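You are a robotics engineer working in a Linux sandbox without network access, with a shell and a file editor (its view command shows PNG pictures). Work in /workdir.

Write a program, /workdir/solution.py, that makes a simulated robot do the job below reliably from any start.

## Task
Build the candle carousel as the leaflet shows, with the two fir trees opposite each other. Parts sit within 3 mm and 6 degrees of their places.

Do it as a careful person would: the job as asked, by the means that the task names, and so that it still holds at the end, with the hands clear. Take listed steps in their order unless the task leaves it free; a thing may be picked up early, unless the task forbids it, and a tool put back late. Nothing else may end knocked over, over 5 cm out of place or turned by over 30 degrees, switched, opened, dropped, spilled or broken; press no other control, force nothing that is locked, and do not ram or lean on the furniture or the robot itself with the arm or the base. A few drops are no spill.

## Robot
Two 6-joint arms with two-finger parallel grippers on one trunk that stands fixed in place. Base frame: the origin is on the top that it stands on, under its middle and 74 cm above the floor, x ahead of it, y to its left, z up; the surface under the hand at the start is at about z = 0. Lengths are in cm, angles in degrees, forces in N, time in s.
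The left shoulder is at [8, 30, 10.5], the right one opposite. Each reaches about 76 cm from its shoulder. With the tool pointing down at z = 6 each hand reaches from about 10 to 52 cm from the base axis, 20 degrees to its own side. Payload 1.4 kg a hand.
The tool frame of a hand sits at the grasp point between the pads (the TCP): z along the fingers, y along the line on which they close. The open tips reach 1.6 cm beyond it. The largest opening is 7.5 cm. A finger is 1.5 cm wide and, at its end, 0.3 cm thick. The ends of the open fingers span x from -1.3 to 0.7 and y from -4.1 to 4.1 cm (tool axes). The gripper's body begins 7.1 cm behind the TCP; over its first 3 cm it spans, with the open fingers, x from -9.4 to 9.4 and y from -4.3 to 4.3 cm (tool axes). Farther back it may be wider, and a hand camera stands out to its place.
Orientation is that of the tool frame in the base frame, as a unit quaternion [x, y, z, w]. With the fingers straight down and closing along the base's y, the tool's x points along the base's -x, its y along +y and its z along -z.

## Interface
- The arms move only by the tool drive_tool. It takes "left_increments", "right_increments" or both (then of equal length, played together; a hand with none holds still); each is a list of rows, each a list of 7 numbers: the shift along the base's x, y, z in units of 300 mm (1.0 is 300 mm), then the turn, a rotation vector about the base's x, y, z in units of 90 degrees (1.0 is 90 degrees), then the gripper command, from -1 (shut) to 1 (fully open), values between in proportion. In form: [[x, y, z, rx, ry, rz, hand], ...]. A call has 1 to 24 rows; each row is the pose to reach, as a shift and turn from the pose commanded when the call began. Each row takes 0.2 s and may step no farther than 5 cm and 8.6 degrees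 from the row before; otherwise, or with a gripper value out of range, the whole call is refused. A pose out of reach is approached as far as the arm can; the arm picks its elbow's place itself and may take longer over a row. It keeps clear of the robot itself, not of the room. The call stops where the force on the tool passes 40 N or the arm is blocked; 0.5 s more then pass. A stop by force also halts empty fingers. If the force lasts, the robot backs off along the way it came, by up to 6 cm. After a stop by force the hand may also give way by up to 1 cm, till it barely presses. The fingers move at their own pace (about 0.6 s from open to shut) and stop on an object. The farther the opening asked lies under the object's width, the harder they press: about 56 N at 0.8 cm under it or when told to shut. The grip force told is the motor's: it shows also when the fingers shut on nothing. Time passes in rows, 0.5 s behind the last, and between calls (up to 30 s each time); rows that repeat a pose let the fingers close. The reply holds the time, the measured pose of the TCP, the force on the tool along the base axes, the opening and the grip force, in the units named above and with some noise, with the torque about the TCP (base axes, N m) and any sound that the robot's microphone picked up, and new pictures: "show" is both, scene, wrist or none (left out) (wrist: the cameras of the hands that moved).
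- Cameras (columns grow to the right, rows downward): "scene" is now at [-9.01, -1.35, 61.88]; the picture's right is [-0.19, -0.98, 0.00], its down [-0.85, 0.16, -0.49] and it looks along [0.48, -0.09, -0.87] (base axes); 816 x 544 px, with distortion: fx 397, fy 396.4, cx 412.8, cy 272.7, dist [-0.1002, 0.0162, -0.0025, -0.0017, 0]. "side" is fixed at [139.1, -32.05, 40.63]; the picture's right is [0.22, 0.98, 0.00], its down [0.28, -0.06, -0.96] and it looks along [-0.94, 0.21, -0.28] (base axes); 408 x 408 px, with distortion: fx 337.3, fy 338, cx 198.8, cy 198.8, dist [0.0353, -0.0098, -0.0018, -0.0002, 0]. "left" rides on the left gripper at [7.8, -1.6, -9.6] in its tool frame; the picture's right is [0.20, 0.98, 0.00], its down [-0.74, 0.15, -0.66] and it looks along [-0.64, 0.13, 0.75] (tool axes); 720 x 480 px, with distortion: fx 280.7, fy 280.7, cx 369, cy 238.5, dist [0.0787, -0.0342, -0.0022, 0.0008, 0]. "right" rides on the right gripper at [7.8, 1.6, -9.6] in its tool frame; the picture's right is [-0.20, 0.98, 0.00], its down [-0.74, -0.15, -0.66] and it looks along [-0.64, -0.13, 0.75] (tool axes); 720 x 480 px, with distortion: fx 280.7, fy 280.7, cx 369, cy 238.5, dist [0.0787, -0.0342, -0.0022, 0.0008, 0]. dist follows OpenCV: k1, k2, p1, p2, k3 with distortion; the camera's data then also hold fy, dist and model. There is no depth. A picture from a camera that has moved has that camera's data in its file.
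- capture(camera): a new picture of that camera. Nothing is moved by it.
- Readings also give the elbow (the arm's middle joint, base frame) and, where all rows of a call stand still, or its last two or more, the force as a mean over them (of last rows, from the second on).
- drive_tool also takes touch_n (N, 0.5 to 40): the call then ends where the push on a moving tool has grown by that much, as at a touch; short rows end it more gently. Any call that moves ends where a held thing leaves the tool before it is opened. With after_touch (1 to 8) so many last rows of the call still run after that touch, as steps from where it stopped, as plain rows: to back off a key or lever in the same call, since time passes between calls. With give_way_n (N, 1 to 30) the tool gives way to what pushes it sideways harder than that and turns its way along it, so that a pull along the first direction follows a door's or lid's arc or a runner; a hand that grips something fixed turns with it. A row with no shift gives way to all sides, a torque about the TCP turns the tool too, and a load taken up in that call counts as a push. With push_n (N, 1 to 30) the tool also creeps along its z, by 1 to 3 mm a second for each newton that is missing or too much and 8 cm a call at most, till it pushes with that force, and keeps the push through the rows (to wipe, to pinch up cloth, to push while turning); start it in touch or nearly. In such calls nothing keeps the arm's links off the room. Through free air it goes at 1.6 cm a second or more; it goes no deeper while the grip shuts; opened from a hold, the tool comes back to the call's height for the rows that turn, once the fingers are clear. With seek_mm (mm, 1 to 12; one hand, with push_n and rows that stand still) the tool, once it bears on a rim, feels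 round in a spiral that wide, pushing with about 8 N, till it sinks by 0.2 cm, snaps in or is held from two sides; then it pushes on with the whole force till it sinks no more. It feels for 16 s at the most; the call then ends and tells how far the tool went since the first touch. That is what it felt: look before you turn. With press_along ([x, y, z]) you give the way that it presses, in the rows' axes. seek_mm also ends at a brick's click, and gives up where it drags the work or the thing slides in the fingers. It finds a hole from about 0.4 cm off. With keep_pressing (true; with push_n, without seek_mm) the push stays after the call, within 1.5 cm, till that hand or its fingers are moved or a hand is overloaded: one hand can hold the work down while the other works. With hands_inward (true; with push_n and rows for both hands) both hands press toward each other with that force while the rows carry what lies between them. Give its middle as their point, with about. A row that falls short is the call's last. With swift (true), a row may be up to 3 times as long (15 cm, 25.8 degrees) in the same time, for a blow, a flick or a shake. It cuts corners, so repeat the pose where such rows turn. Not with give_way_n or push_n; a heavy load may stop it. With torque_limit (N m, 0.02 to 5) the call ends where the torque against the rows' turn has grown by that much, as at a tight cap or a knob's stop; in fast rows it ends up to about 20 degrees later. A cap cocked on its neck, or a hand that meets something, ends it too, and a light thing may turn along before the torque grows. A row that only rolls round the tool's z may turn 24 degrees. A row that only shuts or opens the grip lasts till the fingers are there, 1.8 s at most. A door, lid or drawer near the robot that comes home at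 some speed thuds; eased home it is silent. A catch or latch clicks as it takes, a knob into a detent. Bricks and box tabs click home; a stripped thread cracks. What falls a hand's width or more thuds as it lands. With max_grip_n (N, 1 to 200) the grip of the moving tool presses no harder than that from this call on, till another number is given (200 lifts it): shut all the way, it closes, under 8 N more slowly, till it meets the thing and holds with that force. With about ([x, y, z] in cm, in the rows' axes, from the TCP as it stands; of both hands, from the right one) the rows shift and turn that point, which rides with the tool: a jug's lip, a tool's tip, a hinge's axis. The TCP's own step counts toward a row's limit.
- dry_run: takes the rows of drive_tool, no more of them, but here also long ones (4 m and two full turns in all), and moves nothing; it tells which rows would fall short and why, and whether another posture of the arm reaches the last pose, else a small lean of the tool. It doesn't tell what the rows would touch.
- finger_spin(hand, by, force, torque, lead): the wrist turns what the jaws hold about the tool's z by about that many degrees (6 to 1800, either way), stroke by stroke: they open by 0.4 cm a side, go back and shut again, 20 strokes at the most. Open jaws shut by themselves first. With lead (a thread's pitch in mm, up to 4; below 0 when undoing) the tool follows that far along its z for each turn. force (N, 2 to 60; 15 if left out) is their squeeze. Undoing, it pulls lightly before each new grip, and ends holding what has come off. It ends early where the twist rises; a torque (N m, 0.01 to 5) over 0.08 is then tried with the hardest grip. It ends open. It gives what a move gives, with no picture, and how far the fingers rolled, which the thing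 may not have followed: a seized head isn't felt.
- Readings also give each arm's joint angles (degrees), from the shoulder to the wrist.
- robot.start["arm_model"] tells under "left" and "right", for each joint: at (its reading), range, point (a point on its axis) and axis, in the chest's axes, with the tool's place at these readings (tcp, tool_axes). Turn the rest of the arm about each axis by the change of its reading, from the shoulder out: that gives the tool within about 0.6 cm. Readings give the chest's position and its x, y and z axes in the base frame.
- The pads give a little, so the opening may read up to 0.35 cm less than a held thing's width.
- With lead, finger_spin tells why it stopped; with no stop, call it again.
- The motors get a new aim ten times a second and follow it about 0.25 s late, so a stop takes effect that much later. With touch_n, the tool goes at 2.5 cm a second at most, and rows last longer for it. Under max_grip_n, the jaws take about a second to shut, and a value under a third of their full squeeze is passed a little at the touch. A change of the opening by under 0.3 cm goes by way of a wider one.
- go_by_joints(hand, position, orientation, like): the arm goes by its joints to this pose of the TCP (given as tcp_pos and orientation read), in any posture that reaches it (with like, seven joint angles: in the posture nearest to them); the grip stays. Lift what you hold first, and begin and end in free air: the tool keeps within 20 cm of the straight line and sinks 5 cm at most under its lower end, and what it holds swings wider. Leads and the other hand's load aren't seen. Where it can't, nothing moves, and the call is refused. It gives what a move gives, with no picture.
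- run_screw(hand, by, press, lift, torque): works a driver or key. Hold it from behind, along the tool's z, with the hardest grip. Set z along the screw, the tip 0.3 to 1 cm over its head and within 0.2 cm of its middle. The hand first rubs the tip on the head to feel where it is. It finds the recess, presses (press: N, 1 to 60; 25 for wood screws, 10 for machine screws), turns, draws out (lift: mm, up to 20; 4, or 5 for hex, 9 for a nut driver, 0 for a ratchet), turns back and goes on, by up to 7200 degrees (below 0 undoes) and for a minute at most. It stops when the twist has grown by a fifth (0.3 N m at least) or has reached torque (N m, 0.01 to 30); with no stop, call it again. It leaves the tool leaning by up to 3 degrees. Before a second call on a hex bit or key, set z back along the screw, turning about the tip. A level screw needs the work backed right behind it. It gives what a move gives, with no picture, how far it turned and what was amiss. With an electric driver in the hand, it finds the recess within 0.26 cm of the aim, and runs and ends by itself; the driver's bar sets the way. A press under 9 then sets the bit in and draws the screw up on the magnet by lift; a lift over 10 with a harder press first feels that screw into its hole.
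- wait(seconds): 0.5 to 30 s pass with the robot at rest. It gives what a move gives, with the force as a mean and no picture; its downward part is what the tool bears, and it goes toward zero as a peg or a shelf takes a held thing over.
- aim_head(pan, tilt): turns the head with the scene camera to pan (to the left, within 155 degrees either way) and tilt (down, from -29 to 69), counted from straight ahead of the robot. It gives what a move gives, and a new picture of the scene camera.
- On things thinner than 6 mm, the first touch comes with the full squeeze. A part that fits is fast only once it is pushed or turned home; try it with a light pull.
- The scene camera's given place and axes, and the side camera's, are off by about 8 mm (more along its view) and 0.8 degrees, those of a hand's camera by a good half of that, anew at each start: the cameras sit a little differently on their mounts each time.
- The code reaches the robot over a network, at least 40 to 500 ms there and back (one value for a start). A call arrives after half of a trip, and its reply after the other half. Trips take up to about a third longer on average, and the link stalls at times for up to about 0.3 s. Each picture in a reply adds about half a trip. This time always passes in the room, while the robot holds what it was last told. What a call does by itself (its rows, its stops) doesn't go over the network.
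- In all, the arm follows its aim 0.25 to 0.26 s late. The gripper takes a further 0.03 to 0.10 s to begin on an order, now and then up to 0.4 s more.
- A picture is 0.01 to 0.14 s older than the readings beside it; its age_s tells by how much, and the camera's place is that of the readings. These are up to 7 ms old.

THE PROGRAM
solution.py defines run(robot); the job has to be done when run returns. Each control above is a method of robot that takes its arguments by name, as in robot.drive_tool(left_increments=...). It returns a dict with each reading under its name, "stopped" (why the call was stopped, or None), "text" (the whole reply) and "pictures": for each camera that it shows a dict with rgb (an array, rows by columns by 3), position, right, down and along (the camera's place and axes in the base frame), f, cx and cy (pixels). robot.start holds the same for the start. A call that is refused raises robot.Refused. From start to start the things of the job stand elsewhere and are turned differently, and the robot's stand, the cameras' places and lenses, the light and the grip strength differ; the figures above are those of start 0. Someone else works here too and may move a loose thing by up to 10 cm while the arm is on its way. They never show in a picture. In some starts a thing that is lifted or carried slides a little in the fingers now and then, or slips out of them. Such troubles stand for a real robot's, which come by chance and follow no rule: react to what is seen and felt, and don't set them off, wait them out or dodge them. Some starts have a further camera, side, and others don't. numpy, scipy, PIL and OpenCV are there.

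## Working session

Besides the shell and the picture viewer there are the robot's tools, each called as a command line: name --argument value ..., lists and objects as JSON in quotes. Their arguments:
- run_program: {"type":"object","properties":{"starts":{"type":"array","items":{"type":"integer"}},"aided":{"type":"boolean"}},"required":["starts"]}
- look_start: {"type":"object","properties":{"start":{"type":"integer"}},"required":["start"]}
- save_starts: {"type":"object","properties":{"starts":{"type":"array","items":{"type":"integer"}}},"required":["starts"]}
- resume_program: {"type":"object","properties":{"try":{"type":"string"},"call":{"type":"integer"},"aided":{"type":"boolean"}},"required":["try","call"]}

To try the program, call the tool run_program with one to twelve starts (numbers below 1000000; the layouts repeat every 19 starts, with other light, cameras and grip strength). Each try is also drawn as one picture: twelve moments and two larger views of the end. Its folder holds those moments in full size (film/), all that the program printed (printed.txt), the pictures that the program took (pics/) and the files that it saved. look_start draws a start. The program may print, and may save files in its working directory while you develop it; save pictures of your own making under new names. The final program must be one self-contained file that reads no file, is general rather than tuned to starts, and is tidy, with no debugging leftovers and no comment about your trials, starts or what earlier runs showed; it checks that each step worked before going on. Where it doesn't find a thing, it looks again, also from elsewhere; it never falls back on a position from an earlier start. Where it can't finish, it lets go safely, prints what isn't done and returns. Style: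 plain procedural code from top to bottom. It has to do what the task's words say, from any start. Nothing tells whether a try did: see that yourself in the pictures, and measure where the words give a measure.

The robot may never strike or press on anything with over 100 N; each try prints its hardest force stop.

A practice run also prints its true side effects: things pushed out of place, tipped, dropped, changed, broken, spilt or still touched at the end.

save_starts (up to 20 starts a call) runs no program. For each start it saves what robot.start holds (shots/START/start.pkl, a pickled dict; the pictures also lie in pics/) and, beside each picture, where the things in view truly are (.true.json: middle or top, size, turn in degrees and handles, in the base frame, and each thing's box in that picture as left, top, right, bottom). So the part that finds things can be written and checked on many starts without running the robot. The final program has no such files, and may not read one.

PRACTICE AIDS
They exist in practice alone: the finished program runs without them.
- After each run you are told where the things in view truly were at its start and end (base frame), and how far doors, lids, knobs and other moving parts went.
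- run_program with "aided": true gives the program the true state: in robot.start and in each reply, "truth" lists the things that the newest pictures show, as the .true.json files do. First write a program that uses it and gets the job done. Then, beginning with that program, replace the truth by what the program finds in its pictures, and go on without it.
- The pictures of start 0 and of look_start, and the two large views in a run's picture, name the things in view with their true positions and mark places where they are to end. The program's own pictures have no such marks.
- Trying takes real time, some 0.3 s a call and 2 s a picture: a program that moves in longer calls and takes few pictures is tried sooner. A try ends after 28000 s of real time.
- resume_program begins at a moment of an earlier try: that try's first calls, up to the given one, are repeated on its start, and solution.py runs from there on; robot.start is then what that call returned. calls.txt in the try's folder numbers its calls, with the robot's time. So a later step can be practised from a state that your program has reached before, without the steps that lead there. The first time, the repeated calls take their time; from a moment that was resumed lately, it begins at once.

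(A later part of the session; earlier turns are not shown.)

```bash
cd /workdir; cat src/c_vision.py
```

```text
# ---------------------------------------------------------------- pictures

# Typical colours of each material; any brightness and any blend of two neighbours counts.
COLOURS = {
    FELT: [(62, 122, 96), (85, 128, 108)],
    TREE: [(35, 95, 45), (50, 105, 62)],
    WALNUT: [(150, 78, 45), (160, 100, 72), (185, 140, 128)],
    PINE: [(170, 140, 90), (245, 225, 190)],
    OAK: [(135, 90, 50), (180, 140, 100)],
    BRASS: [(120, 60, 14), (150, 120, 35), (255, 240, 130)],
    RED: [(150, 25, 25), (165, 55, 55)],
    WHITE: [(195, 200, 210), (200, 198, 195)],
    STEEL: [(120, 125, 132), (130, 120, 112)],
    INK: [(110, 55, 35), (120, 90, 55), (140, 115, 102)],
    BLACK: [(40, 42, 46), (42, 40, 38)],
    HOLE: [(45, 22, 10), (20, 18, 16)],
}
BRIGHTNESS = {WHITE: (70, 255), PINE: (55, 255), BLACK: (0, 80), HOLE: (0, 65)}


def colour_table():
    """How well every colour, in steps of 8, fits every material (0 to 1)."""
    rgb = np.mgrid[4:256:8, 4:256:8, 4:256:8].reshape(3, -1).T.astype(float)
    table = np.ones((HOLE + 1, len(rgb)), np.float32)
    for stuff, colours in COLOURS.items():
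        blends = unit(np.vstack([np.linspace(a, b, 6) for a, b in zip(colours, colours[1:])]))
        off = np.sqrt(np.maximum((rgb ** 2).sum(1) - (rgb @ blends.T).max(1) ** 2, 0)) / (length(rgb) + 50)
        low, high = BRIGHTNESS.get(stuff, (12, 255))
        beyond = np.maximum(0, np.maximum(low - rgb.mean(1), rgb.mean(1) - high))
        table[stuff] = np.exp(-0.5 * (off / 0.06) ** 2 - 0.5 * (beyond / 18) ** 2)
    return table


COLOUR_FIT = colour_table()


def colour_code(rgb):
    c = np.clip(rgb, 0, 255).astype(np.int32) >> 3
    return c[..., 0] * 1024 + c[..., 1] * 32 + c[..., 2]


def camera_pose(picture):
    axes = np.array([picture["right"], picture["down"], picture["along"]]).T
    return pose(picture["position"], Rotation.from_matrix(axes).as_matrix())


def view_of(picture, camera):
    """A picture made ready for measuring; camera is the node that took it. Hiders and balls stand for the robot."""
    return Record(
        camera=camera, hiders=[], balls=np.zeros((0, 4)), rgb=cv2.GaussianBlur(np.asarray(picture["rgb"], np.float32), (0, 0), 0.7),
        focal=np.array([picture["f"], picture.get("fy", picture["f"])]),
        centre=np.array([picture["cx"], picture["cy"]]), dist=np.array(picture.get("dist", np.zeros(5)), float))


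def project(view, points):
    """Pixels of world points; those behind or far beside the camera land far outside."""
    p = apply(inverse(world(view.camera)), points)
    x, y = p[..., 0] / np.maximum(p[..., 2], 1e-3), p[..., 1] / np.maximum(p[..., 2], 1e-3)
    k1, k2, p1, p2, k3 = view.dist
    rr = np.minimum(x * x + y * y, 2.8)
    gain = 1 + rr * (k1 + rr * (k2 + rr * k3))
    uv = np.stack([x * gain + 2 * p1 * x * y + p2 * (rr + 2 * x * x),
                   y * gain + p1 * (rr + 2 * y * y) + 2 * p2 * x * y], -1)
    return np.where((rr < 2.8)[..., None], uv * view.focal + view.centre, -1e4)


def rays_of(view, pixels):
    K = np.array([[view.focal[0], 0, view.centre[0]], [0, view.focal[1], view.centre[1]], [0, 0, 1]])
    xy = cv2.undistortPoints(np.array(pixels, float).reshape(-1, 1, 2), K, view.dist)[:, 0]
    return unit(np.c_[xy, np.ones(len(xy))] @ world(view.camera)[:3, :3].T)


def behind_balls(balls, eye, rays, far):
    """Which of the rays meet one of the balls before they get that far."""
    centres = balls[:, :3] - eye
    along = rays @ centres.T
    return ((along > 0) & (along < far[:, None]) & ((centres ** 2).sum(1) - along ** 2 < balls[:, 3] ** 2)).any(1)


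def in_picture(view, pixels, border=3):
    return ((pixels > border) & (pixels < np.array(view.rgb.shape[1::-1]) - 1 - border)).all(-1)


def colours_at(view, pixels):
    return cv2.remap(view.rgb, pixels.astype(np.float32), None, cv2.INTER_LINEAR, borderMode=cv2.BORDER_REPLICATE)


# ---------------------------------------------------------------- fitting shapes to edges

def expected_edges(view, targets, things, spacing=4.0):
    """The edges of the targets that the view should show, with the material on either side."""
    eye, rows, things = place(view.camera), [], things + view.hiders
    for index, thing in enumerate(targets):
        T, form = world(thing), thing.form
        e = apply(inverse(T), eye)
        distance = max(length(e - np.clip(e, form.low, form.high)) + 3, getattr(form, "coarse", 0))
        p, t, n = outline(form, e, spacing * distance / view.focal[0])
        rows.append(np.c_[apply(T, p), t @ T[:3, :3].T, n @ T[:3, :3].T, p, np.full(len(p), index)])
    rows = np.vstack(rows)
    rows = rows[in_picture(view, project(view, rows[:, :3]))]
    lifted = rows[:, :3] + 0.02 * rows[:, 6:9] - eye
    rays, far = unit(lifted), length(lifted) - 0.1
    rows = rows[(cast(things, eye, rays)[0] > far) & ~behind_balls(view.balls, eye, rays, far)]
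    sight = rows[:, :3] - eye
    across = np.cross(unit(sight), rows[:, 3:6])
    aside = unit(across) * 1.5 / view.focal[0]
    (far0, stuff0, normal0, _), (far1, stuff1, normal1, _) = (
        cast(things, eye, unit(unit(sight) + side * aside)) for side in (-1, 1))
    apart = np.abs(np.minimum(far0, 1e3) - np.minimum(far1, 1e3)) > 0.8
    weight = np.where(stuff0 != stuff1, 1.0, 0.5 * (apart | ((normal0 * normal1).sum(1) < 0.6)))
    keep = (weight > 0) & (length(across) > 0.3) & (stuff0 + stuff1 > 0)
    rows, across = rows[keep], unit(across[keep])
    pixels = project(view, rows[:, :3])
    along = unit(project(view, rows[:, :3] + 0.01 * rows[:, 3:6]) - pixels)
    normal = np.c_[-along[:, 1], along[:, 0]]
    normal *= np.sign(((project(view, rows[:, :3] + 0.01 * across) - pixels) * normal).sum(1))[:, None]
    return Record(view=view, targets=targets, local=rows[:, 9:12], owner=rows[:, 12].astype(int), pixels=pixels,
                  normal=normal, weight=weight[keep], sides=(stuff0[keep], stuff1[keep]))


def score_edges(edges, reach):
    """For every expected edge, how much the picture looks like it at each offset along its normal."""
    step = 0.5 if reach <= 6 else 1.0
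    one, two = int(1 / step), int(2 / step)
    offsets = np.arange(-reach - 2, reach + 2 + step / 2, step)
    edges.offsets = offsets[two:-two]
    if not len(edges.pixels):
        edges.score = np.zeros((0, len(edges.offsets)))
        return
    line = edges.pixels[:, None] + offsets[:, None] * edges.normal[:, None]
    along = edges.normal[:, None, ::-1] * [1.2, -1.2]
    rgb = sum(colours_at(edges.view, line + k * along) for k in (-1, 0, 1)) / 3
    jump = rgb[:, two + one:len(offsets) - one] - rgb[:, one:-two - one]
    grey = jump.mean(2)
    edges.slope = np.sqrt(grey ** 2 + 2 * ((jump - grey[..., None]) ** 2).sum(2))
    contrast = edges.slope / (rgb[:, two:-two].mean(2) + 30)
    code = colour_code(rgb)
    fits = [0.15 + 0.85 * COLOUR_FIT[stuff[:, None], part]
            for stuff, part in zip(edges.sides, (code[:, :-2 * two], code[:, 2 * two:]))]
    edges.score = contrast ** 2 / (contrast ** 2 + 0.15 ** 2) * fits[0] * fits[1] * in_picture(edges.view, line[:, two:-two], 1)


def edge_points(edges):
    poses = np.array([world(thing) for thing in edges.targets])[edges.owner]
    return np.einsum("nij,nj->ni", poses[:, :3, :3], edges.local) + poses[:, :3, 3]


def freedom(n, shift=0.0, turn=0.0, frame=np.eye(4)):
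    """How far the node may be off (cm and degrees, one number or one per axis of a frame fixed in it)."""
    sigma = np.r_[np.ones(3) * shift, np.radians(np.ones(3) * turn)]
    return Record(node=n, frame=frame, basis=np.diag(sigma)[:, sigma > 0], used=np.zeros((sigma > 0).sum()))


def edge_motion(edges, freedoms):
    """Each edge's present offset along its normal, and how the freedoms change it."""
    points = edge_points(edges)
    pixels = project(edges.view, points)
    slope = np.stack([((project(edges.view, points + d) - pixels) * edges.normal).sum(1) for d in np.eye(3) * 1e-3], 1) / 1e-3
    columns = []
    for free in freedoms:
        T = world(free.node) @ free.frame
        sign = np.array([rides_on(t, free.node) for t in edges.targets])[edges.owner] * 1.0
        sign -= rides_on(edges.view.camera, free.node)
        columns.append(sign[:, None] * np.c_[slope @ T[:3, :3], np.cross(points - T[:3, 3], slope) @ T[:3, :3]] @ free.basis)
    return ((pixels - edges.pixels) * edges.normal).sum(1), np.hstack(columns)


def shift_nodes(freedoms, change):
    for free in freedoms:
        part, change = change[:len(free.used)], change[len(free.used):]
        twist = free.basis @ part
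        T = free.node.T @ free.frame @ pose(twist[:3], turned(twist[3:])) @ inverse(free.frame)
        free.node.T = pose(T[:3, 3], turned(turn_of(T)))
        free.used = free.used + part


def edge_peaks(edges):
    """Offsets and scores of the local maxima of contrast along each normal."""
    left, middle, right = edges.slope[:, :-2], edges.slope[:, 1:-1], edges.slope[:, 2:]
    peak = (middle >= left) & (middle > right)
    fraction = np.where(peak, 0.5 * (right - left) / np.maximum(2 * middle - left - right, 1e-6), 0)
    return edges.offsets[1:-1] + fraction * (edges.offsets[1] - edges.offsets[0]), peak * edges.score[:, 1:-1]


def match_edges(edges, now, width):
    """Softly pair every expected edge with the picture's edges: its miss and the weight of that."""
    if not len(now):
        return now, now
    offset, score = edge_peaks(edges)
    miss = offset - now[:, None]
    chance = score * np.exp(-0.5 * (miss / width) ** 2)
    total = chance.sum(1)
    return (chance * miss).sum(1) / (total + 1e-9), edges.weight * total / (total + 0.25)


def search(all_edges, free, reach, tries=1000):
    """Try many poses within the freedom, ever closer round the best, and go to the best."""
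    for edges in all_edges:
        score_edges(edges, reach)
    now, motion = (np.concatenate(part) for part in zip(*(edge_motion(e, [free]) for e in all_edges)))
    score = np.vstack([e.score * e.weight[:, None] for e in all_edges]).astype(np.float32)
    stride = 1 + len(now) // 400
    score, now, motion = score[::stride], now[::stride], motion[::stride]
    offsets, rng = all_edges[0].offsets, np.random.default_rng(0)
    step = offsets[1] - offsets[0]
    gains, axes = np.linalg.eigh(motion.T @ motion / len(now))
    gains = np.sqrt(np.maximum(gains, 1e-9))
    best, radius = np.zeros((1, len(free.used))), reach / 2
    while radius > 0.6:
        jitter = rng.normal(size=(tries, len(free.used))) * np.minimum(1.2, radius / gains) @ axes.T
        trials = np.r_[best, best[np.arange(tries) % len(best)] + jitter]
        soft = cv2.GaussianBlur(score, (0, 1), max(0.7, radius / 5) / step)
        soft = np.pad(soft - soft.mean(1, keepdims=True), ((0, 0), (1, 1)))
        index = np.clip(np.rint((now + trials @ motion.T - offsets[0]) / step) + 1, 0, len(offsets) + 1).astype(int)
        merit = soft[np.arange(len(now)), index].sum(1) - 0.25 * ((trials + free.used) ** 2).sum(1)
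        best, radius = trials[np.argsort(-merit)[:12]], radius * 0.55
    shift_nodes([free], best[0])


def search_widely(views, targets, things, free):
    """Search as far as a freedom reaches: a camera's by all that it sees, a thing's by its own edges."""
    riders = [t for t in targets if rides_on(t, free.node)]
    own = [view for view in views if rides_on(view.camera, free.node)]
    views, targets = (own, [t for t in targets if t not in riders]) if own else (views, riders)
    reach = 180
    while targets and reach >= 12:
        all_edges = [expected_edges(view, targets, things) for view in views]
        motion = np.concatenate([length(edge_motion(edges, [free])[1]) for edges in all_edges])
        reach = min(reach // 3, int(3 * np.percentile(motion, 95))) if len(motion) > 5 else 0
        if reach >= 4:
            search(all_edges, free, reach)


def fit(views, targets, things, freedoms):
    """Move the free nodes till the targets' edges lie on the pictures' edges: first each in turn, then all
    together. Returns the edges, each with how well it was found."""
    for free in freedoms:
        search_widely(views, targets, things, free)
    for widths in ((2.5, 2.0, 1.5, 1.2), (1.2, 1.0, 0.8, 0.8, 0.8)):
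        all_edges = [expected_edges(view, targets, things) for view in views]
        for edges in all_edges:
            score_edges(edges, 6 if widths[0] > 2 else 4)
        for width in widths:
            used = np.concatenate([free.used for free in freedoms])
            H, g = np.eye(len(used)), -used
            for edges in all_edges:
                now, motion = edge_motion(edges, freedoms)
                edges.miss, edges.found = match_edges(edges, now, width)
                H, g = H + motion.T * edges.found @ motion, g + motion.T @ (edges.found * edges.miss)
            shift_nodes(freedoms, np.linalg.solve(H, g))
    # Neighbouring edge points share their errors, so together they tell less than their number suggests.
    doubt = np.linalg.inv(np.eye(len(H)) + (H - np.eye(len(H))) / 4)
    for free in freedoms:
        count = len(free.used)
        free.doubt, doubt = doubt[:count, :count], doubt[count:, count:]
    return all_edges


def measure(views, targets, things):
    """The targets' edges, each with how well it is found where it is expected."""
    all_edges = [expected_edges(view, targets, things) for view in views]
    for edges in all_edges:
        score_edges(edges, 4)
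        edges.found = match_edges(edges, np.zeros(len(edges.pixels)), 1.3)[1]
    return all_edges


def support(all_edges, *things):
    """The share of the things' expected edges that were found, and how many were expected."""
    found = expected = 0.0
    for edges in all_edges:
        mine = np.array([target in things for target in edges.targets])[edges.owner]
        found, expected = found + edges.found[mine].sum(), expected + edges.weight[mine].sum()
    return found / max(expected, 1e-9), expected


# ---------------------------------------------------------------- finding shapes by their colours

def weigh_colours(view, known):
    """For every material and pixel: how much more it looks like that than like mat or table. Pixels
    that show the robot or a known thing say nothing."""
    fits = COLOUR_FIT[:, colour_code(view.rgb)]
    view.evidence = (1 + fits - fits[WHITE]) / 2 - fits[FELT]
    view.evidence[WHITE] += fits[WHITE] / 2
    view.evidence[FELT] = 1.5 * fits[FELT] - 0.5
    view.grid = np.mgrid[:fits.shape[1]:2, :fits.shape[2]:2]
    view.rays = rays_of(view, view.grid[::-1].reshape(2, -1).T)
    blank_out(view, known + view.hiders, view.balls)


def blank_out(view, things, balls=np.zeros((0, 4))):
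    eye = place(view.camera)
    covered = np.isfinite(cast(things, eye, view.rays)[0]) | behind_balls(balls, eye, view.rays, np.full(len(view.rays), 999))
    covered = cv2.resize(covered.reshape(view.grid.shape[1:]).astype(np.uint8), view.rgb.shape[1::-1], interpolation=cv2.INTER_NEAREST)
    view.evidence[:, cv2.dilate(covered, np.ones((2, 2))) > 0] = 0


def template(sought, direction):
    """Points of a group as seen along a direction, and of the mat just beside it: points and their materials."""
    if direction not in sought.templates:
        along, radius = unit(np.array(direction, float)), sought.size / 2 + 0.6
        across, steps = unit(np.cross(along, [0.01, 0.02, 1])), np.linspace(-radius, radius, 81)
        eye = sought.middle - 60 * along
        rays = unit(60 * along + steps[:, None, None] * across + steps[:, None] * np.cross(across, along)).reshape(-1, 3)
        far, stuff = cast(sought.things, eye, rays)[:2]
        aside = cv2.distanceTransform(np.isinf(far).reshape(81, 81).astype(np.uint8), cv2.DIST_L2, 3).ravel() * radius / 40
        stuff[(aside > 0.3) & (aside < 0.6)] = FELT
        weight = (stuff > 0) / np.sqrt(np.bincount(stuff)[stuff])
        picked = np.searchsorted(np.cumsum(weight) / weight.sum(), (np.arange(160) * 0.618034) % 1)
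        sought.templates[direction] = (eye + rays * np.minimum(far, 60 + 1e3 * np.isfinite(far))[:, None])[picked], stuff[picked]
    return sought.templates[direction]


def likeness(views, sought, poses, count=160):
    """How much the views look like the group in each of the poses, from -1 to 1."""
    total = np.zeros(len(poses))
    for view in views:
        centres = poses[:, :3, :3] @ sought.middle + poses[:, :3, 3]
        sights = np.einsum("ni,nij->nj", unit(centres - place(view.camera)), poses[:, :3, :3])
        keys = np.rint(3 * sights).astype(int)
        codes = keys @ [100, 10, 1]
        for code in np.unique(codes):
            alike = np.flatnonzero(codes == code)
            points, stuff = (part[:count] for part in template(sought, tuple(keys[alike[0]])))
            pixels = project(view, points @ poses[alike, :3, :3].transpose(0, 2, 1) + poses[alike, None, :3, 3])
            seen = in_picture(view, pixels, 0)
            u, v = np.rint(pixels * seen[..., None]).astype(int).transpose(2, 0, 1)
            total[alike] += (view.evidence[stuff, v, u] * seen).mean(1)
    return total / len(views)


def likely_poses(views, sought, places, turns, stance, count):
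    """The stance is tried at every place with each of its turns about the vertical: the likeliest distinct poses."""
    turns = np.radians(turns) * np.ones((len(places), 1))
    poses = np.tile(stance, (turns.size, 1, 1))
    poses[:, :3] = Rotation.from_rotvec(turns.reshape(-1, 1) * UP).as_matrix() @ poses[:, :3]
    poses[:, :3, 3] += np.repeat(places, turns.shape[1], 0)
    for samples, keep in ((24, 4000), (160, 2000)):
        poses = poses[np.argsort(-likeness(views, sought, poses, samples))[:keep]]
    centres, best = poses[:, :3, :3] @ sought.middle + poses[:, :3, 3], []
    while len(poses) and len(best) < count:
        best.append(poses[0])
        distinct = (length(centres - centres[0]) > 1.8) | (np.abs(poses[:, :3, :3] - poses[0, :3, :3]).max((1, 2)) > 0.5)
        poses, centres = poses[distinct], centres[distinct]
    return best
```

```bash
cd /workdir; cat src/d_arm.py
```

```text
# ---------------------------------------------------------------- an arm and its errors

JOINTS = [0, 1, 3, 4, 5, 6]
OPEN = 7.5
REST_HEIGHT = 28
STRAIGHT_ELBOW, FOLDED_ELBOW = 18, 155
# Degrees by which each joint trails its command, and the play of the first, which its reading does not show.
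FRICTION = np.array([0.24, 0.38, 0.25, 0.25, 0.25, 0.18])
PLAY = np.array([0.13, 0, 0, 0, 0, 0])
# About how far (cm) a degree of each joint moves the hand.
LEVERS = np.array([0.8, 0.8, 0.7, 0.4, 0.3, 0.2])

# What may be amiss: joint zeros (degrees), sag under load (degrees per N m), the arm's stand (cm), the tool (cm, degrees).
ERROR_SIZES = np.array([2.0] * 6 + [0.4] * 4 + [1.1, 1.1, 0.3] + [0.12] * 3 + [0.4] * 3)
LEFT_OVER = np.r_[[0.08] * 3, np.radians([0.15] * 3)]


class Trouble(Exception):
    """A step that did not work."""


def read_pose(reply, side):
    return pose(reply[side + "_tcp_pos"], Rotation.from_quat(reply[side + "_orientation"]).as_matrix())


def make_arm(start, side):
    model, chest = start["arm_model"][side], pose(start["chest position"], np.array(start["chest axes"]).T)
    read = read_pose(start, side)
    arm = Record(
        side=side, zero=np.array(model["at"])[JOINTS], limits=np.array(model["range"])[JOINTS],
        points=apply(chest, np.array(model["point"])[JOINTS]), axes=unit(np.array(model["axis"])[JOINTS]) @ chest[:3, :3].T,
        tool=chest @ pose(model["tcp"], Rotation.from_matrix(np.array(model["tool_axes"]).T).as_matrix()),
        errors=np.zeros(len(ERROR_SIZES)), doubt=np.eye(len(ERROR_SIZES)), sightings=[], last_miss=np.zeros(6),
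        command=read, lag=np.zeros(6), opening=OPEN, load=None, hand=node(side + " hand", PALM, None, read))
    arm.camera = node(side, None, arm.hand, inverse(read) @ camera_pose(start["pictures"][side]))
    arm.fingers = [node(side + " finger", finger_form(sign), arm.hand) for sign in (1, -1)]
    arm.q = arm.home = arm.seen_at = arm.zero
    return arm


def twist_between(A, B):
    """The shift and the turn (base axes) that take pose A to pose B."""
    return np.r_[B[:3, 3] - A[:3, 3], cv2.Rodrigues(B[:3, :3] @ A[:3, :3].T)[0].ravel()]


def twisted(T, twist):
    return pose(T[:3, 3] + twist[:3], turned(twist[3:]) @ T[:3, :3])


def chain(arm, q):
    """For these joint angles: the tool's pose, a point on each joint's axis, and the axes."""
    T, points, axes = np.eye(4), [], []
    for point, axis, angle in zip(arm.points, arm.axes, np.radians(q - arm.zero)):
        points.append(T[:3, :3] @ point + T[:3, 3])
        axes.append(T[:3, :3] @ axis)
        R = turned(axis * angle)
        T = T @ pose(point - R @ point, R)
    return T @ arm.tool, np.array(points), np.array(axes)


def jacobian(T, points, axes):
    return np.radians(np.c_[np.cross(axes, T[:3, 3] - points), axes].T)


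def weight_torques(arm, q):
    """Roughly the torque (N m) that the arm's own weight puts on its four middle joints."""
    T, points, axes = chain(arm, q)
    centres = np.array([points[1:3].mean(0), points[2:4].mean(0), points[4], points[5], T[:3, 3] - 10 * T[:3, 2]])
    levers = np.einsum("jkx,jx->jk", np.cross(centres - points[1:5, None], -UP), axes[1:5])
    return np.triu(np.ones((4, 5))) * levers @ [1.3, 1.0, 0.45, 0.4, 0.7] * 0.0981


def modelled_pose(arm, q, torques):
    """Where the tool is by the errors learnt so far, and how that changes with each of them."""
    e = arm.errors * ERROR_SIZES
    T, points, axes = chain(arm, q + e[:6] + np.r_[0, e[6:10] * torques, 0])
    J, R = jacobian(T, points, axes), T[:3, :3]
    T = pose(e[10:13]) @ T @ pose(e[13:16], turned(np.radians(e[16:])))
    return T, np.c_[J, J[:, 1:5] * torques, np.eye(6)[:, :3], np.kron(np.diag([1, np.radians(1)]), R)] * ERROR_SIZES


def nearness(arm, q):
    return np.exp(-0.5 * (length(q - arm.seen_at) / 25) ** 2)


def true_pose(arm, q):
    """The best guess of the tool's pose; near the posture of the last look, that look counts in full."""
    return twisted(modelled_pose(arm, q, weight_torques(arm, q))[0], arm.last_miss * nearness(arm, q))


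def learn_errors(arm, posture, sighted, free):
    """Take note that a picture showed the hand at a pose in a posture, and fit the arm's errors to all such sightings."""
    basis = np.kron(np.eye(2), sighted[:3, :3]) @ free.basis
    arm.sightings.append((posture, weight_torques(arm, posture), sighted,
                          np.linalg.inv(basis @ free.doubt @ basis.T + np.diag(LEFT_OVER ** 2))))
    for _ in range(2):
        H, g = np.eye(len(arm.errors)), -arm.errors
        for q, torques, seen, weight in arm.sightings:
            T, X = modelled_pose(arm, q, torques)
            miss = twist_between(T, seen)
            weight = weight / (1 + (miss @ weight @ miss) / 30 * (len(arm.sightings) > 4))
            H, g = H + X.T @ weight @ X, g + X.T @ weight @ miss
        arm.doubt = np.linalg.inv(H)
        arm.errors = arm.errors + arm.doubt @ g
    arm.seen_at = posture
    arm.last_miss = twist_between(modelled_pose(arm, posture, weight_torques(arm, posture))[0], sighted)


def hand_freedom(arm):
    """How far the hand may be from where it is thought to be."""
    X = modelled_pose(arm, arm.q, weight_torques(arm, arm.q))[1]
    local = np.kron(np.eye(2), arm.hand.T[:3, :3].T)
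    free = freedom(arm.hand, 1, 1)
    free.basis = np.linalg.cholesky(local @ (X @ arm.doubt @ X.T + np.diag(2 * LEFT_OVER) ** 2) @ local.T)
    return free


def solve_joints(arm, T, q, truly=True):
    """Joint angles near q that bring the tool to T (truly, or as it is read), or None if there are none."""
    scale = np.array([1, 1, 1, 20, 20, 20])
    low, high = (arm.limits + truly * np.array([2, -2])).T
    low[2] = STRAIGHT_ELBOW if truly else low[2]
    for _ in range(40):
        links = chain(arm, q)
        miss = twist_between(true_pose(arm, q) if truly else links[0], T) * scale
        if length(miss) < 0.003:
            return q
        J = jacobian(*links) * scale[:, None]
        step = J.T @ np.linalg.solve(J @ J.T + 1e-4 * np.eye(6), miss)
        q, before = np.clip(q + step * min(1, 20 / np.abs(step).max()), low, high), q
        if length(q - before) < 1e-3:
            break
    return None


def heading_to(arm, point):
    return bearing(point - arm.points[0])


def joints_for(arm, T):
    """The arm's everyday posture for the true tool pose T, or None."""
    q = arm.home.copy()
    q[0] += wrap(heading_to(arm, T[:3, 3]) - heading_to(arm, arm.tool[:3, 3])) * arm.axes[0, 2]
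    q[3] -= 30
    return solve_joints(arm, T, q)


def raised(T, height):
    return pose(UP * height) @ T


def backed(T, distance):
    return T @ pose((0, 0, -distance))


def tool_pose(at, heading, pitch):
    """Fingers down and closing across the heading, then raised toward it by pitch."""
    return about_z(heading, at) @ pose(rotation=turned([0, -np.radians(pitch), 0]) @ np.diag([-1.0, 1, -1]))


def take_reading(job, reply):
    job.reply = reply
    for arm in job.arms:
        rough = np.array(reply[arm.side + "_joint angles"])[JOINTS]
        exact = solve_joints(arm, read_pose(reply, arm.side), rough, truly=False)
        read = rough if exact is None else exact
        arm.q = np.clip(arm.q, read - PLAY, read + PLAY)
        arm.gap = reply[arm.side + "_finger_gap"]
        arm.hand.T = true_pose(arm, arm.q)
        for finger, sign in zip(arm.fingers, (1, -1)):
            finger.T = pose((0, sign * arm.gap / 2, 0))


# ---------------------------------------------------------------- keeping clear

def moved_balls(T, balls):
    return np.c_[apply(T, balls[:, :3]), balls[:, 3]]


def hand_balls(arm, gap, load=None):
    """Balls that stand for the gripper, its camera and a load (form and pose), in the tool frame."""
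    lens = arm.camera.T[:3, 3] * [0, 1, 0] + [8.5, 0, -10.45]
    finger = FINGER_BALLS + [0, gap / 2, 0, 0]
    parts = [finger, finger * [1, -1, 1, 1], PALM_BALLS, row_of_balls((-2, 0, -11.5), lens, 0.8), [[*lens, 1.3]]]
    if load:
        points = apply(load[1], outline(load[0], np.array([100.0, 100, 5]), 0.9)[0])
        parts.append(np.c_[points, np.zeros(len(points))])
    return np.vstack(parts)


def arm_balls(arm, q, in_hand):
    """Balls round the whole arm in the posture q: first the hand's, last the upper arm's."""
    e = arm.errors * ERROR_SIZES
    _, points, axes = chain(arm, q + e[:6])
    _, shoulder, elbow, wrist, yoke, _ = points + e[10:13]
    forearm = elbow + 6 * unit(np.cross(wrist - elbow, axes[2]))
    motor = yoke + axes[4] * np.sign((yoke - wrist) @ axes[4]) * 4
    return np.vstack([moved_balls(true_pose(arm, q), in_hand), [[*motor, 4.2]], row_of_balls(wrist, forearm, 3.5),
                      row_of_balls(forearm, elbow, 4.2), row_of_balls(elbow, shoulder, 3.6)])


def held(arm):
    return arm.load and (arm.load.form, arm.load.T)


def other(job, arm):
    return job.arms[arm is job.arms[0]]


def balls_now(arm):
    return arm_balls(arm, arm.q, hand_balls(arm, arm.gap, held(arm)))


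def obstacles(job, arm, but=None):
    """The things that this arm has to keep clear of, and the balls of the other arm."""
    things = [t for t in job.things + job.fixtures if t not in [but] + [a.load for a in job.arms]]
    return things, balls_now(other(job, arm))


def clearance(balls, around):
    """The least distance of the balls from the table and the obstacles; 3 cm stands for plenty."""
    things, others = around
    least = min(3.0, (balls[:, 2] - balls[:, 3]).min())
    for thing in things:
        p = apply(inverse(world(thing)), balls[:, :3])
        close = length(p - np.clip(p, thing.form.low, thing.form.high)) - balls[:, 3] < max(least, 0)
        if close.any():
            least = min(least, (distance_to(thing, balls[close, :3]) - balls[close, 3]).min())
    return min(least, (cdist(balls[:, :3], others[:, :3]) - balls[:, 3:] - others[:, 3]).min() - 1.5)


def room_in(arm, q, in_hand, around):
    """The arm's clearance in this posture; it also has to keep off its own shoulder."""
    balls = arm_balls(arm, q, in_hand)
    hand, own = balls[:len(in_hand)], np.r_[balls[-5:, :3], [balls[-1, :3] - 5 * UP]]
    return min(clearance(balls, around), 2 * ((cdist(hand[:, :3], own) - hand[:, 3:]).min() - 6.1), (FOLDED_ELBOW - q[2]) / 2)


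def joint_line(corners, step):
    return [corners[0]] + [q for a, b in zip(corners, corners[1:])
                           for q in np.linspace(a, b, 1 + int(np.ceil(length((b - a) * LEVERS) / step)))[1:]]


def plan_path(job, arm, goal, gap):
    """Corners of a clear way through the joints to the goal: straight, over the top, or else found at random."""
    around, in_hand, start = obstacles(job, arm), hand_balls(arm, max(gap, arm.gap), held(arm)), arm.q
    room = lambda q: room_in(arm, q, in_hand, around)
    apart = lambda a, b: length((b - a) * LEVERS)
    ends = [(start, room(start) - 0.15), (goal, room(goal) - 0.15)]
    margin = 1.5 if len(arm.sightings) > 3 else 2.9

    def clear(*corners):
        line = joint_line(corners, 1.0)[1:]
        return all(room(q) >= min([margin] + [least + 0.12 * apart(q, end) for end, least in ends]) for q in line[3::6] + line)

    def above(q):
        found = [solve_joints(arm, raised(true_pose(arm, q), height), q) for height in (3, 7)]
        return [q] + [p for p in found if p is not None] + [q - [0, rise, 0, 0, 0, 0] for rise in (6, 14)]

    def within_limits(q):
        return np.clip(q, arm.limits[:, 0] + 2, arm.limits[:, 1] - 2)

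    ways = [[start, within_limits(a), within_limits(b), goal] for a in above(start) for b in above(goal)]
    for way in sorted(ways, key=lambda way: sum(map(apart, way, way[1:]))):
        if clear(*way):
            return way
    trees, rng = ([[start]], [[goal]]), np.random.default_rng(0)
    for turn in range(1500):
        tree, facing = trees[turn % 2], trees[1 - turn % 2]
        target = within_limits(start + rng.uniform() * (goal - start) + rng.normal(size=6) * [20, 25, 25, 25, 15, 15] - [0, 10, 0, 0, 0, 0])
        way = min(tree, key=lambda way: apart(way[-1], target))
        q = way[-1] + (target - way[-1]) * min(1, rng.uniform(3, 15) / apart(way[-1], target))
        if clear(way[-1], q):
            tree.append(way + [q])
            rest = min(facing, key=lambda way: apart(way[-1], q))
            if clear(q, rest[-1]):
                way, short = (tree[-1] + rest[::-1])[::-1 if turn % 2 else 1], [start]
                while len(way) > 1:
                    way = way[next((k for k in range(len(way) - 1, 1, -1) if clear(way[0], way[k])), 1):]
                    short.append(way[0])
                return short
    raise Trouble(f"no clear way for the {arm.side} arm")


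# ---------------------------------------------------------------- moving

def play(job, arm, poses, **options):
    """Send the tool through these poses, given as they are read. Tells why it stopped short, if it did."""
    for first in range(0, len(poses), 24):
        part = poses[first:first + 24]
        grip = 2 * arm.opening / OPEN - 1
        rows = [[*map(float, twist_between(arm.command, T) / np.repeat([30, np.pi / 2], 3)), float(grip)] for T in part]
        reply = job.robot.drive_tool(**{arm.side + "_increments": rows}, show="none", **options)
        take_reading(job, reply)
        arm.command = part[-1]
        if reply["stopped"] or "out of reach" in reply["text"]:
            arm.command, arm.lag = read_pose(reply, arm.side), np.zeros(6)
            return reply["stopped"] or "out of reach"
    return None


def pose_line(A, B, step):
    twist = twist_between(A, B)
    count = int(np.ceil(max(length(twist[:3]) / step, length(twist[3:]) / np.radians(min(7, 4 * step)), 1e-9)))
    return [twisted(A, twist * k / count) for k in range(1, count + 1)]


def travel(job, arm, T, opening=None):
    """Take the hand to the true pose T by a clear way."""
    goal = joints_for(arm, T)
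    if goal is None:
        raise Trouble(f"out of the {arm.side} arm's reach")
    arm.opening = arm.opening if opening is None else opening
    poses = []
    for q in joint_line(plan_path(job, arm, goal, arm.opening), 3.0)[1:]:
        poses += pose_line((poses or [arm.command])[-1], chain(arm, q)[0], 3.5)
    arm.lag = np.zeros(6)
    stop = play(job, arm, poses + poses[-1:])
    if stop:
        raise Trouble(f"the {arm.side} arm was stopped: {stop}")


def follow(job, arm, poses):
    """Move the hand through these true poses; each joint is told a little more, to get over its friction."""
    q, lead, read = arm.q, np.zeros(6), []
    for T in poses:
        q, before = solve_joints(arm, T, q), q
        if q is None:
            raise Trouble(f"out of the {arm.side} arm's reach")
        lead = np.clip(lead + (q - before) / 0.15, -1, 1)
        read += pose_line((read or [arm.command])[-1], chain(arm, q + arm.lag + lead * FRICTION)[0], 3.5)
    stop = play(job, arm, read)
    if stop:
        raise Trouble(f"the {arm.side} arm was stopped: {stop}")
    return q - arm.q


def slide(job, arm, T, step=0.8):
    return follow(job, arm, pose_line(arm.hand.T, T, step))


def settle(job, arm, T, within=0.05, tries=3):
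    """Bring the hand to T through free air, and correct till its readings say that it is there."""
    for _ in range(tries):
        arm.lag = np.clip(arm.lag + 0.35 * slide(job, arm, T), -0.8, 0.8)
        miss = twist_between(arm.hand.T, T)
        if length(miss[:2]) < within and abs(miss[2]) < 2 * within and length(miss[3:]) < 0.15 * within:
            break


def set_fingers(job, arm, opening, **options):
    arm.opening = opening
    play(job, arm, [arm.command] * 3, **options)
```

```bash
cd /workdir; cat src/e_look.py
```

```text
# ---------------------------------------------------------------- looking

def named(job, name):
    return [thing for thing in job.things if thing.name == name]


def capture(job, camera, reply=None):
    """A view through a camera, which knows what the robot itself hides in it."""
    view = view_of((reply or job.robot.capture(camera=camera.name))["pictures"][camera.name], camera)
    view.hiders = [part for arm in job.arms for part in [arm.hand] + arm.fingers]
    balls = np.vstack([balls_now(arm) for arm in job.arms if arm.camera is not camera])
    view.balls = balls[balls[:, 3] > 0.75] + [0, 0, 0, 0.5 * (camera is job.head)]
    return view


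def find_camera(job, arm, reply=None):
    """Find where the hand's camera sits, from the fingers in its picture."""
    edges = fit([capture(job, arm.camera, reply)], arm.fingers, [], [freedom(arm.camera, 0.45, 0.35)])
    return min(support(edges, finger)[0] for finger in arm.fingers) > 0.5


def look(job, arms, freedoms=()):
    """Take pictures with these hands, and fit the hands' poses and the freedoms to them."""
    views, hands = [capture(job, arm.camera) for arm in arms], [hand_freedom(arm) for arm in arms]
    targets = [t for t in job.things if t.name == "mat" or min(length(place(t) - place(v.camera)) for v in views) < 55]
    all_edges = fit(views, targets, job.things, hands + list(freedoms))
    for arm, free, edges in zip(arms, hands, all_edges):
        if edges.found.sum() > max(60, 0.3 * edges.weight.sum()):
            learn_errors(arm, arm.q, arm.hand.T, free)
        arm.hand.T = true_pose(arm, arm.q)
    return all_edges


def on_the_mat(thing, shift=0.2, turn=3):
    return freedom(thing, (shift, shift, 0), (0, 0, turn * (thing.name in PERIODS)))


def find_turn(views, thing, things):
    """Turn a thing about its axis, with all that it carries, to where the views show most of its edges."""
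    start, riders = thing.T, [t for t in things if rides_on(t, thing)]
    steps = (90 if len(riders) > 1 else PERIODS[thing.name]) // 6

    def found(angle):
        thing.T = start @ about_z(angle)
        return sum(edges.found.sum() - 0.3 * edges.weight.sum() for edges in measure(views, riders, things))
    angle = max(3 * np.arange(-steps, steps + 1), key=lambda angle: found(angle) - 0.02 * abs(angle))
    thing.T = start @ about_z(angle)
    return angle


def grid_round(T, half_length, half_width, step):
    x, y = np.meshgrid(np.arange(-half_length, half_length, step), np.arange(-half_width, half_width, step))
    return apply(T, np.c_[x.ravel(), y.ravel(), 0 * x.ravel()])


def candidates(views, sought, places, known, count):
    """The group as it might stand at the places: its things fitted to the views, and the share of their edges found."""
    name, found = sought.things[0].name, []
    turns = np.arange(0, PERIODS[name], 8) if name in ("crossbar", "vane", "rack") else 0
    for T in likely_poses(views, sought, places, turns, np.eye(4), count):
        first = node(name, FORMS[name], None, T)
        things = [first] + [node(t.name, t.form, first, t.T) for t in sought.things[1:]]
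        edges = fit(views, things, known + things, [on_the_mat(first, 0.5, 5)])
        if name == "base":
            find_turn(views, first, known + things)
            edges = fit(views, things, known + things, [on_the_mat(first)])
        found.append(Record(things=things, share=support(edges, *things)[0]))
    return found


def best_candidate(views, sought, found):
    """The candidate whose colours and edges fit best, if they fit at all."""
    if not found:
        return []
    merits = likeness(views, sought, np.array([c.things[0].T for c in found])) + [c.share for c in found]
    return found[merits.argmax()].things if merits.max() > 0.75 else []


# ---------------------------------------------------------------- the first survey

def felt_seen(view):
    """The points of the largest patch of felt in a view, or None."""
    fits = COLOUR_FIT[:, colour_code(view.rgb)]
    felt = cv2.morphologyEx(((fits[FELT] > 0.6) & (view.rgb.mean(2) > 35)).astype(np.uint8), cv2.MORPH_OPEN, np.ones((3, 3)))
    _, labels, stats, _ = cv2.connectedComponentsWithStats(cv2.dilate(felt, np.ones((7, 7))))
    if len(stats) < 2 or stats[1:, 4].max() < 5000:
        return None
    rays, eye = rays_of(view, np.argwhere(felt & (labels == 1 + stats[1:, 4].argmax()))[::3, ::-1]), place(view.camera)
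    return eye + rays * ((MAT_TOP - eye[2]) / rays[:, 2:])


def aim_head(job, pan, tilt):
    reply = job.robot.aim_head(pan=float(pan), tilt=float(np.clip(tilt, -29, 69)))
    job.head.T = camera_pose(reply["pictures"]["scene"])
    return capture(job, job.head, reply)


def find_mat(job):
    """Turn the head to the mat and fit both to its outline. Returns that view."""
    for pan, tilt in ((0, 55), (40, 55), (-40, 55), (0, 35), (80, 55), (-80, 55)):
        felt = felt_seen(aim_head(job, pan, tilt))
        if felt is None:
            continue
        sight = (felt.min(0) + felt.max(0)) / 2 - place(job.head)
        view = aim_head(job, bearing(sight), bearing([length(sight[:2]), -sight[2]]))
        centre, size, angle = cv2.minAreaRect(felt_seen(view)[:, :2].astype(np.float32))
        mat = node("mat", FORMS["mat"], None, about_z(angle + 90 * (size[1] > size[0]), (*centre, MAT_TOP)))
        for shift in (1.5, 0.3):
            edges = fit([view], [mat], [mat], [on_the_mat(mat, shift, shift), freedom(job.head, 0.8, 0.7)])
        if support(edges, mat)[0] > 0.3:
            job.things = [mat]
            return view
    raise Trouble("the mat is not to be seen")


def find_kit(job, views):
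    """Find what is still missing of the kit. Tells whether it is complete."""
    mat = job.things[0]
    places = grid_round(mat.T, *(mat.form.high[:2] - 0.8), 0.8)
    for view in views:
        weigh_colours(view, job.things[1:])
    for sought, count in KIT:
        missing = count - len(named(job, sought.things[0].name))
        found = candidates(views, sought, places, job.things, 3 + 3 * missing) if missing else []
        for _ in range(missing):
            things = best_candidate(views, sought, found)
            job.things += things
            for thing in things:
                attach(thing, None)
                found = [c for c in found if length(middle(c.things[-1]) - middle(thing)) > 1.5]
            for view in views:
                blank_out(view, things)
    return all(len(named(job, sought.things[0].name)) == count for sought, count in KIT)


def find_leaflet(job, views):
    """The leaflet's board stands beside the mat and faces it; the arms have to keep clear of it."""
    mat = job.things[0]
    places = grid_round(mat.T, *(mat.form.high[:2] + 25), 1.5) * [1, 1, 0]
    places = places[distance_to(mat, places) > 1]
    for view in views:
        weigh_colours(view, job.things[1:])
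    T = likely_poses(views, ALONE["leaflet"], places, bearing((place(mat) - places).T)[:, None] + np.arange(-42, 43, 6), np.eye(4), 1)[0]
    T = likely_poses(views, ALONE["leaflet"], grid_round(T, 3, 3, 0.4), bearing(T[:, 0]) + np.arange(-8, 8.1), np.eye(4), 1)[0]
    score = likeness(views, ALONE["leaflet"], T[None])[0]
    if score > 0.2:
        job.fixtures.append(node("leaflet", FORMS["leaflet"], None, T))
    return score > 0.2


def snapshot(job, arm):
    """Look with a hand, and keep the view as it is for later."""
    view, hand = look(job, [arm])[0].view, node("hand then", None, None, arm.hand.T)
    view.camera = node("camera then", None, hand, arm.camera.T)
    view.hiders = [node("hider", part.form, hand, inverse(hand.T) @ world(part)) for part in view.hiders]
    view.arm, view.q = arm, arm.q
    return view


def draw_map(job, scene, shots):
    """Fit all things and all views to each other, and learn the arms' errors anew from that."""
    for name in ("turntable", "hub"):
        find_turn(shots, named(job, name)[0], job.things)
    for shift in (0.3, 0.1):
        hands = [freedom(view.camera.parent, shift, 1.5 * shift) for view in shots]
        things = [on_the_mat(thing, shift, 0.3 if thing.name == "mat" else 3) for thing in job.things]
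        fit([scene] + shots, job.things, job.things, things + hands + [freedom(job.head, shift, shift)])
    for arm in job.arms:
        arm.sightings = []
    for view, free in zip(shots, hands):
        learn_errors(view.arm, view.q, free.node.T, free)
    take_reading(job, job.reply)


def view_pose(arm, spot, turn, distance, height):
    """The hand's pose whose camera sees the spot just clear of the fingers, from so far and so high."""
    heading = heading_to(arm, spot) + turn
    T = tool_pose((0, 0, 0), heading, 66 - np.degrees(np.arctan2(height, distance)))
    return pose(spot + about_z(heading)[:3, :3] @ [-distance, 0, height] - apply(T, arm.camera.T[:3, 3])) @ T


def survey(job):
    """Raise the hands, then find the mat, the kit and the leaflet with the head and from several places of the hands."""
    for arm in job.arms:
        seen = find_camera(job, arm, job.robot.start)
        arm.rest = tool_pose(place(arm.hand) * [1, 1, 0] + [0, 0, REST_HEIGHT], heading_to(arm, place(arm.hand)), 35)
        slide(job, arm, arm.rest, step=2)
        if not seen:
            find_camera(job, arm)
    scene = find_mat(job)
    find_kit(job, [scene])
    shots = []
    for arm in job.arms:
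        turn = heading_to(arm, place(job.things[0])) - heading_to(arm, place(arm.hand))
        travel(job, arm, about_z(turn, arm.points[0]) @ pose(-arm.points[0]) @ arm.rest)
        shots.append(snapshot(job, arm))
    complete, leaflet = find_kit(job, [scene] + shots), find_leaflet(job, [scene] + shots)
    for arm in job.arms:
        near = [place(t) for t in job.things[1:] if length(place(t) - arm.points[0]) < length(place(t) - other(job, arm).points[0])]
        for spot, turns in ((np.median(near or [place(job.things[0])], axis=0), (0, 20, -20)), (place(job.things[1]), (25, -25, 0))):
            poses = [view_pose(arm, spot, turn, distance, height) for turn in turns for height in (15, 20, 25) for distance in (22, 16)]
            for T in poses:
                if room_at(arm, [T], hand_balls(arm, OPEN), obstacles(job, arm)) > 2.5:
                    travel(job, arm, T)
                    shots.append(snapshot(job, arm))
                    break
    if not leaflet:
        find_leaflet(job, [scene] + shots)
    if not (complete or any(find_kit(job, [view]) for view in shots)):
        raise Trouble("parts of the kit are not to be seen")
    draw_map(job, scene, shots)


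# ---------------------------------------------------------------- things that have been moved

def find_again(job, thing, views, reach):
    """Seek a thing within reach of where it was. Tells whether it was found."""
    known, sought = [t for t in job.things if not rides_on(t, thing)], ALONE[thing.name]
    for view in views:
        weigh_colours(view, known[1:])
    places = grid_round(pose((*place(thing)[:2], MAT_TOP)), reach, reach, 0.6)
    found = best_candidate(views, sought, candidates(views, sought, places[distance_to(known[0], places) < 3], known, 6))
    if found:
        period = PERIODS.get(thing.name, 360)
        turn = bearing(world(thing)[:, 0]) - bearing(found[0].T[:, 0])
        attach(thing, None, found[0].T @ about_z(turn - wrap(turn, period) * (thing.name in ("base", "crossbar", "vane"))))
    return bool(found)


def is_missing(all_edges, thing):
    share, expected = support(all_edges, thing)
    return expected > 10 and share < 0.25


def go_to_rest(job):
    for arm in job.arms:
        if length(place(arm.hand) - arm.rest[:3, 3]) > 2:
            travel(job, arm, arm.rest)


def seek(job, thing, views):
    """Find a thing that is not where it was; if these views don't show it, look again with the arms out of the way."""
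    if find_again(job, thing, views, 12):
        return
    go_to_rest(job)
    if not find_again(job, thing, [capture(job, job.head)], 25):
        raise Trouble(f"the {thing.name} is not to be seen")


def check_places(job):
    """See with the head whether all that stands loose is still where it was. Tells whether something has moved."""
    loose = [t for t in job.things if t.parent is None and (t.name in GRIPS or t.name == "base")]
    view, before = capture(job, job.head), [place(thing) for thing in loose]
    edges = measure([view], loose, job.things)
    for thing in loose:
        if is_missing(edges, thing):
            seek(job, thing, [view])
    return any(length(place(thing) - at) > 0.6 for thing, at in zip(loose, before))
```

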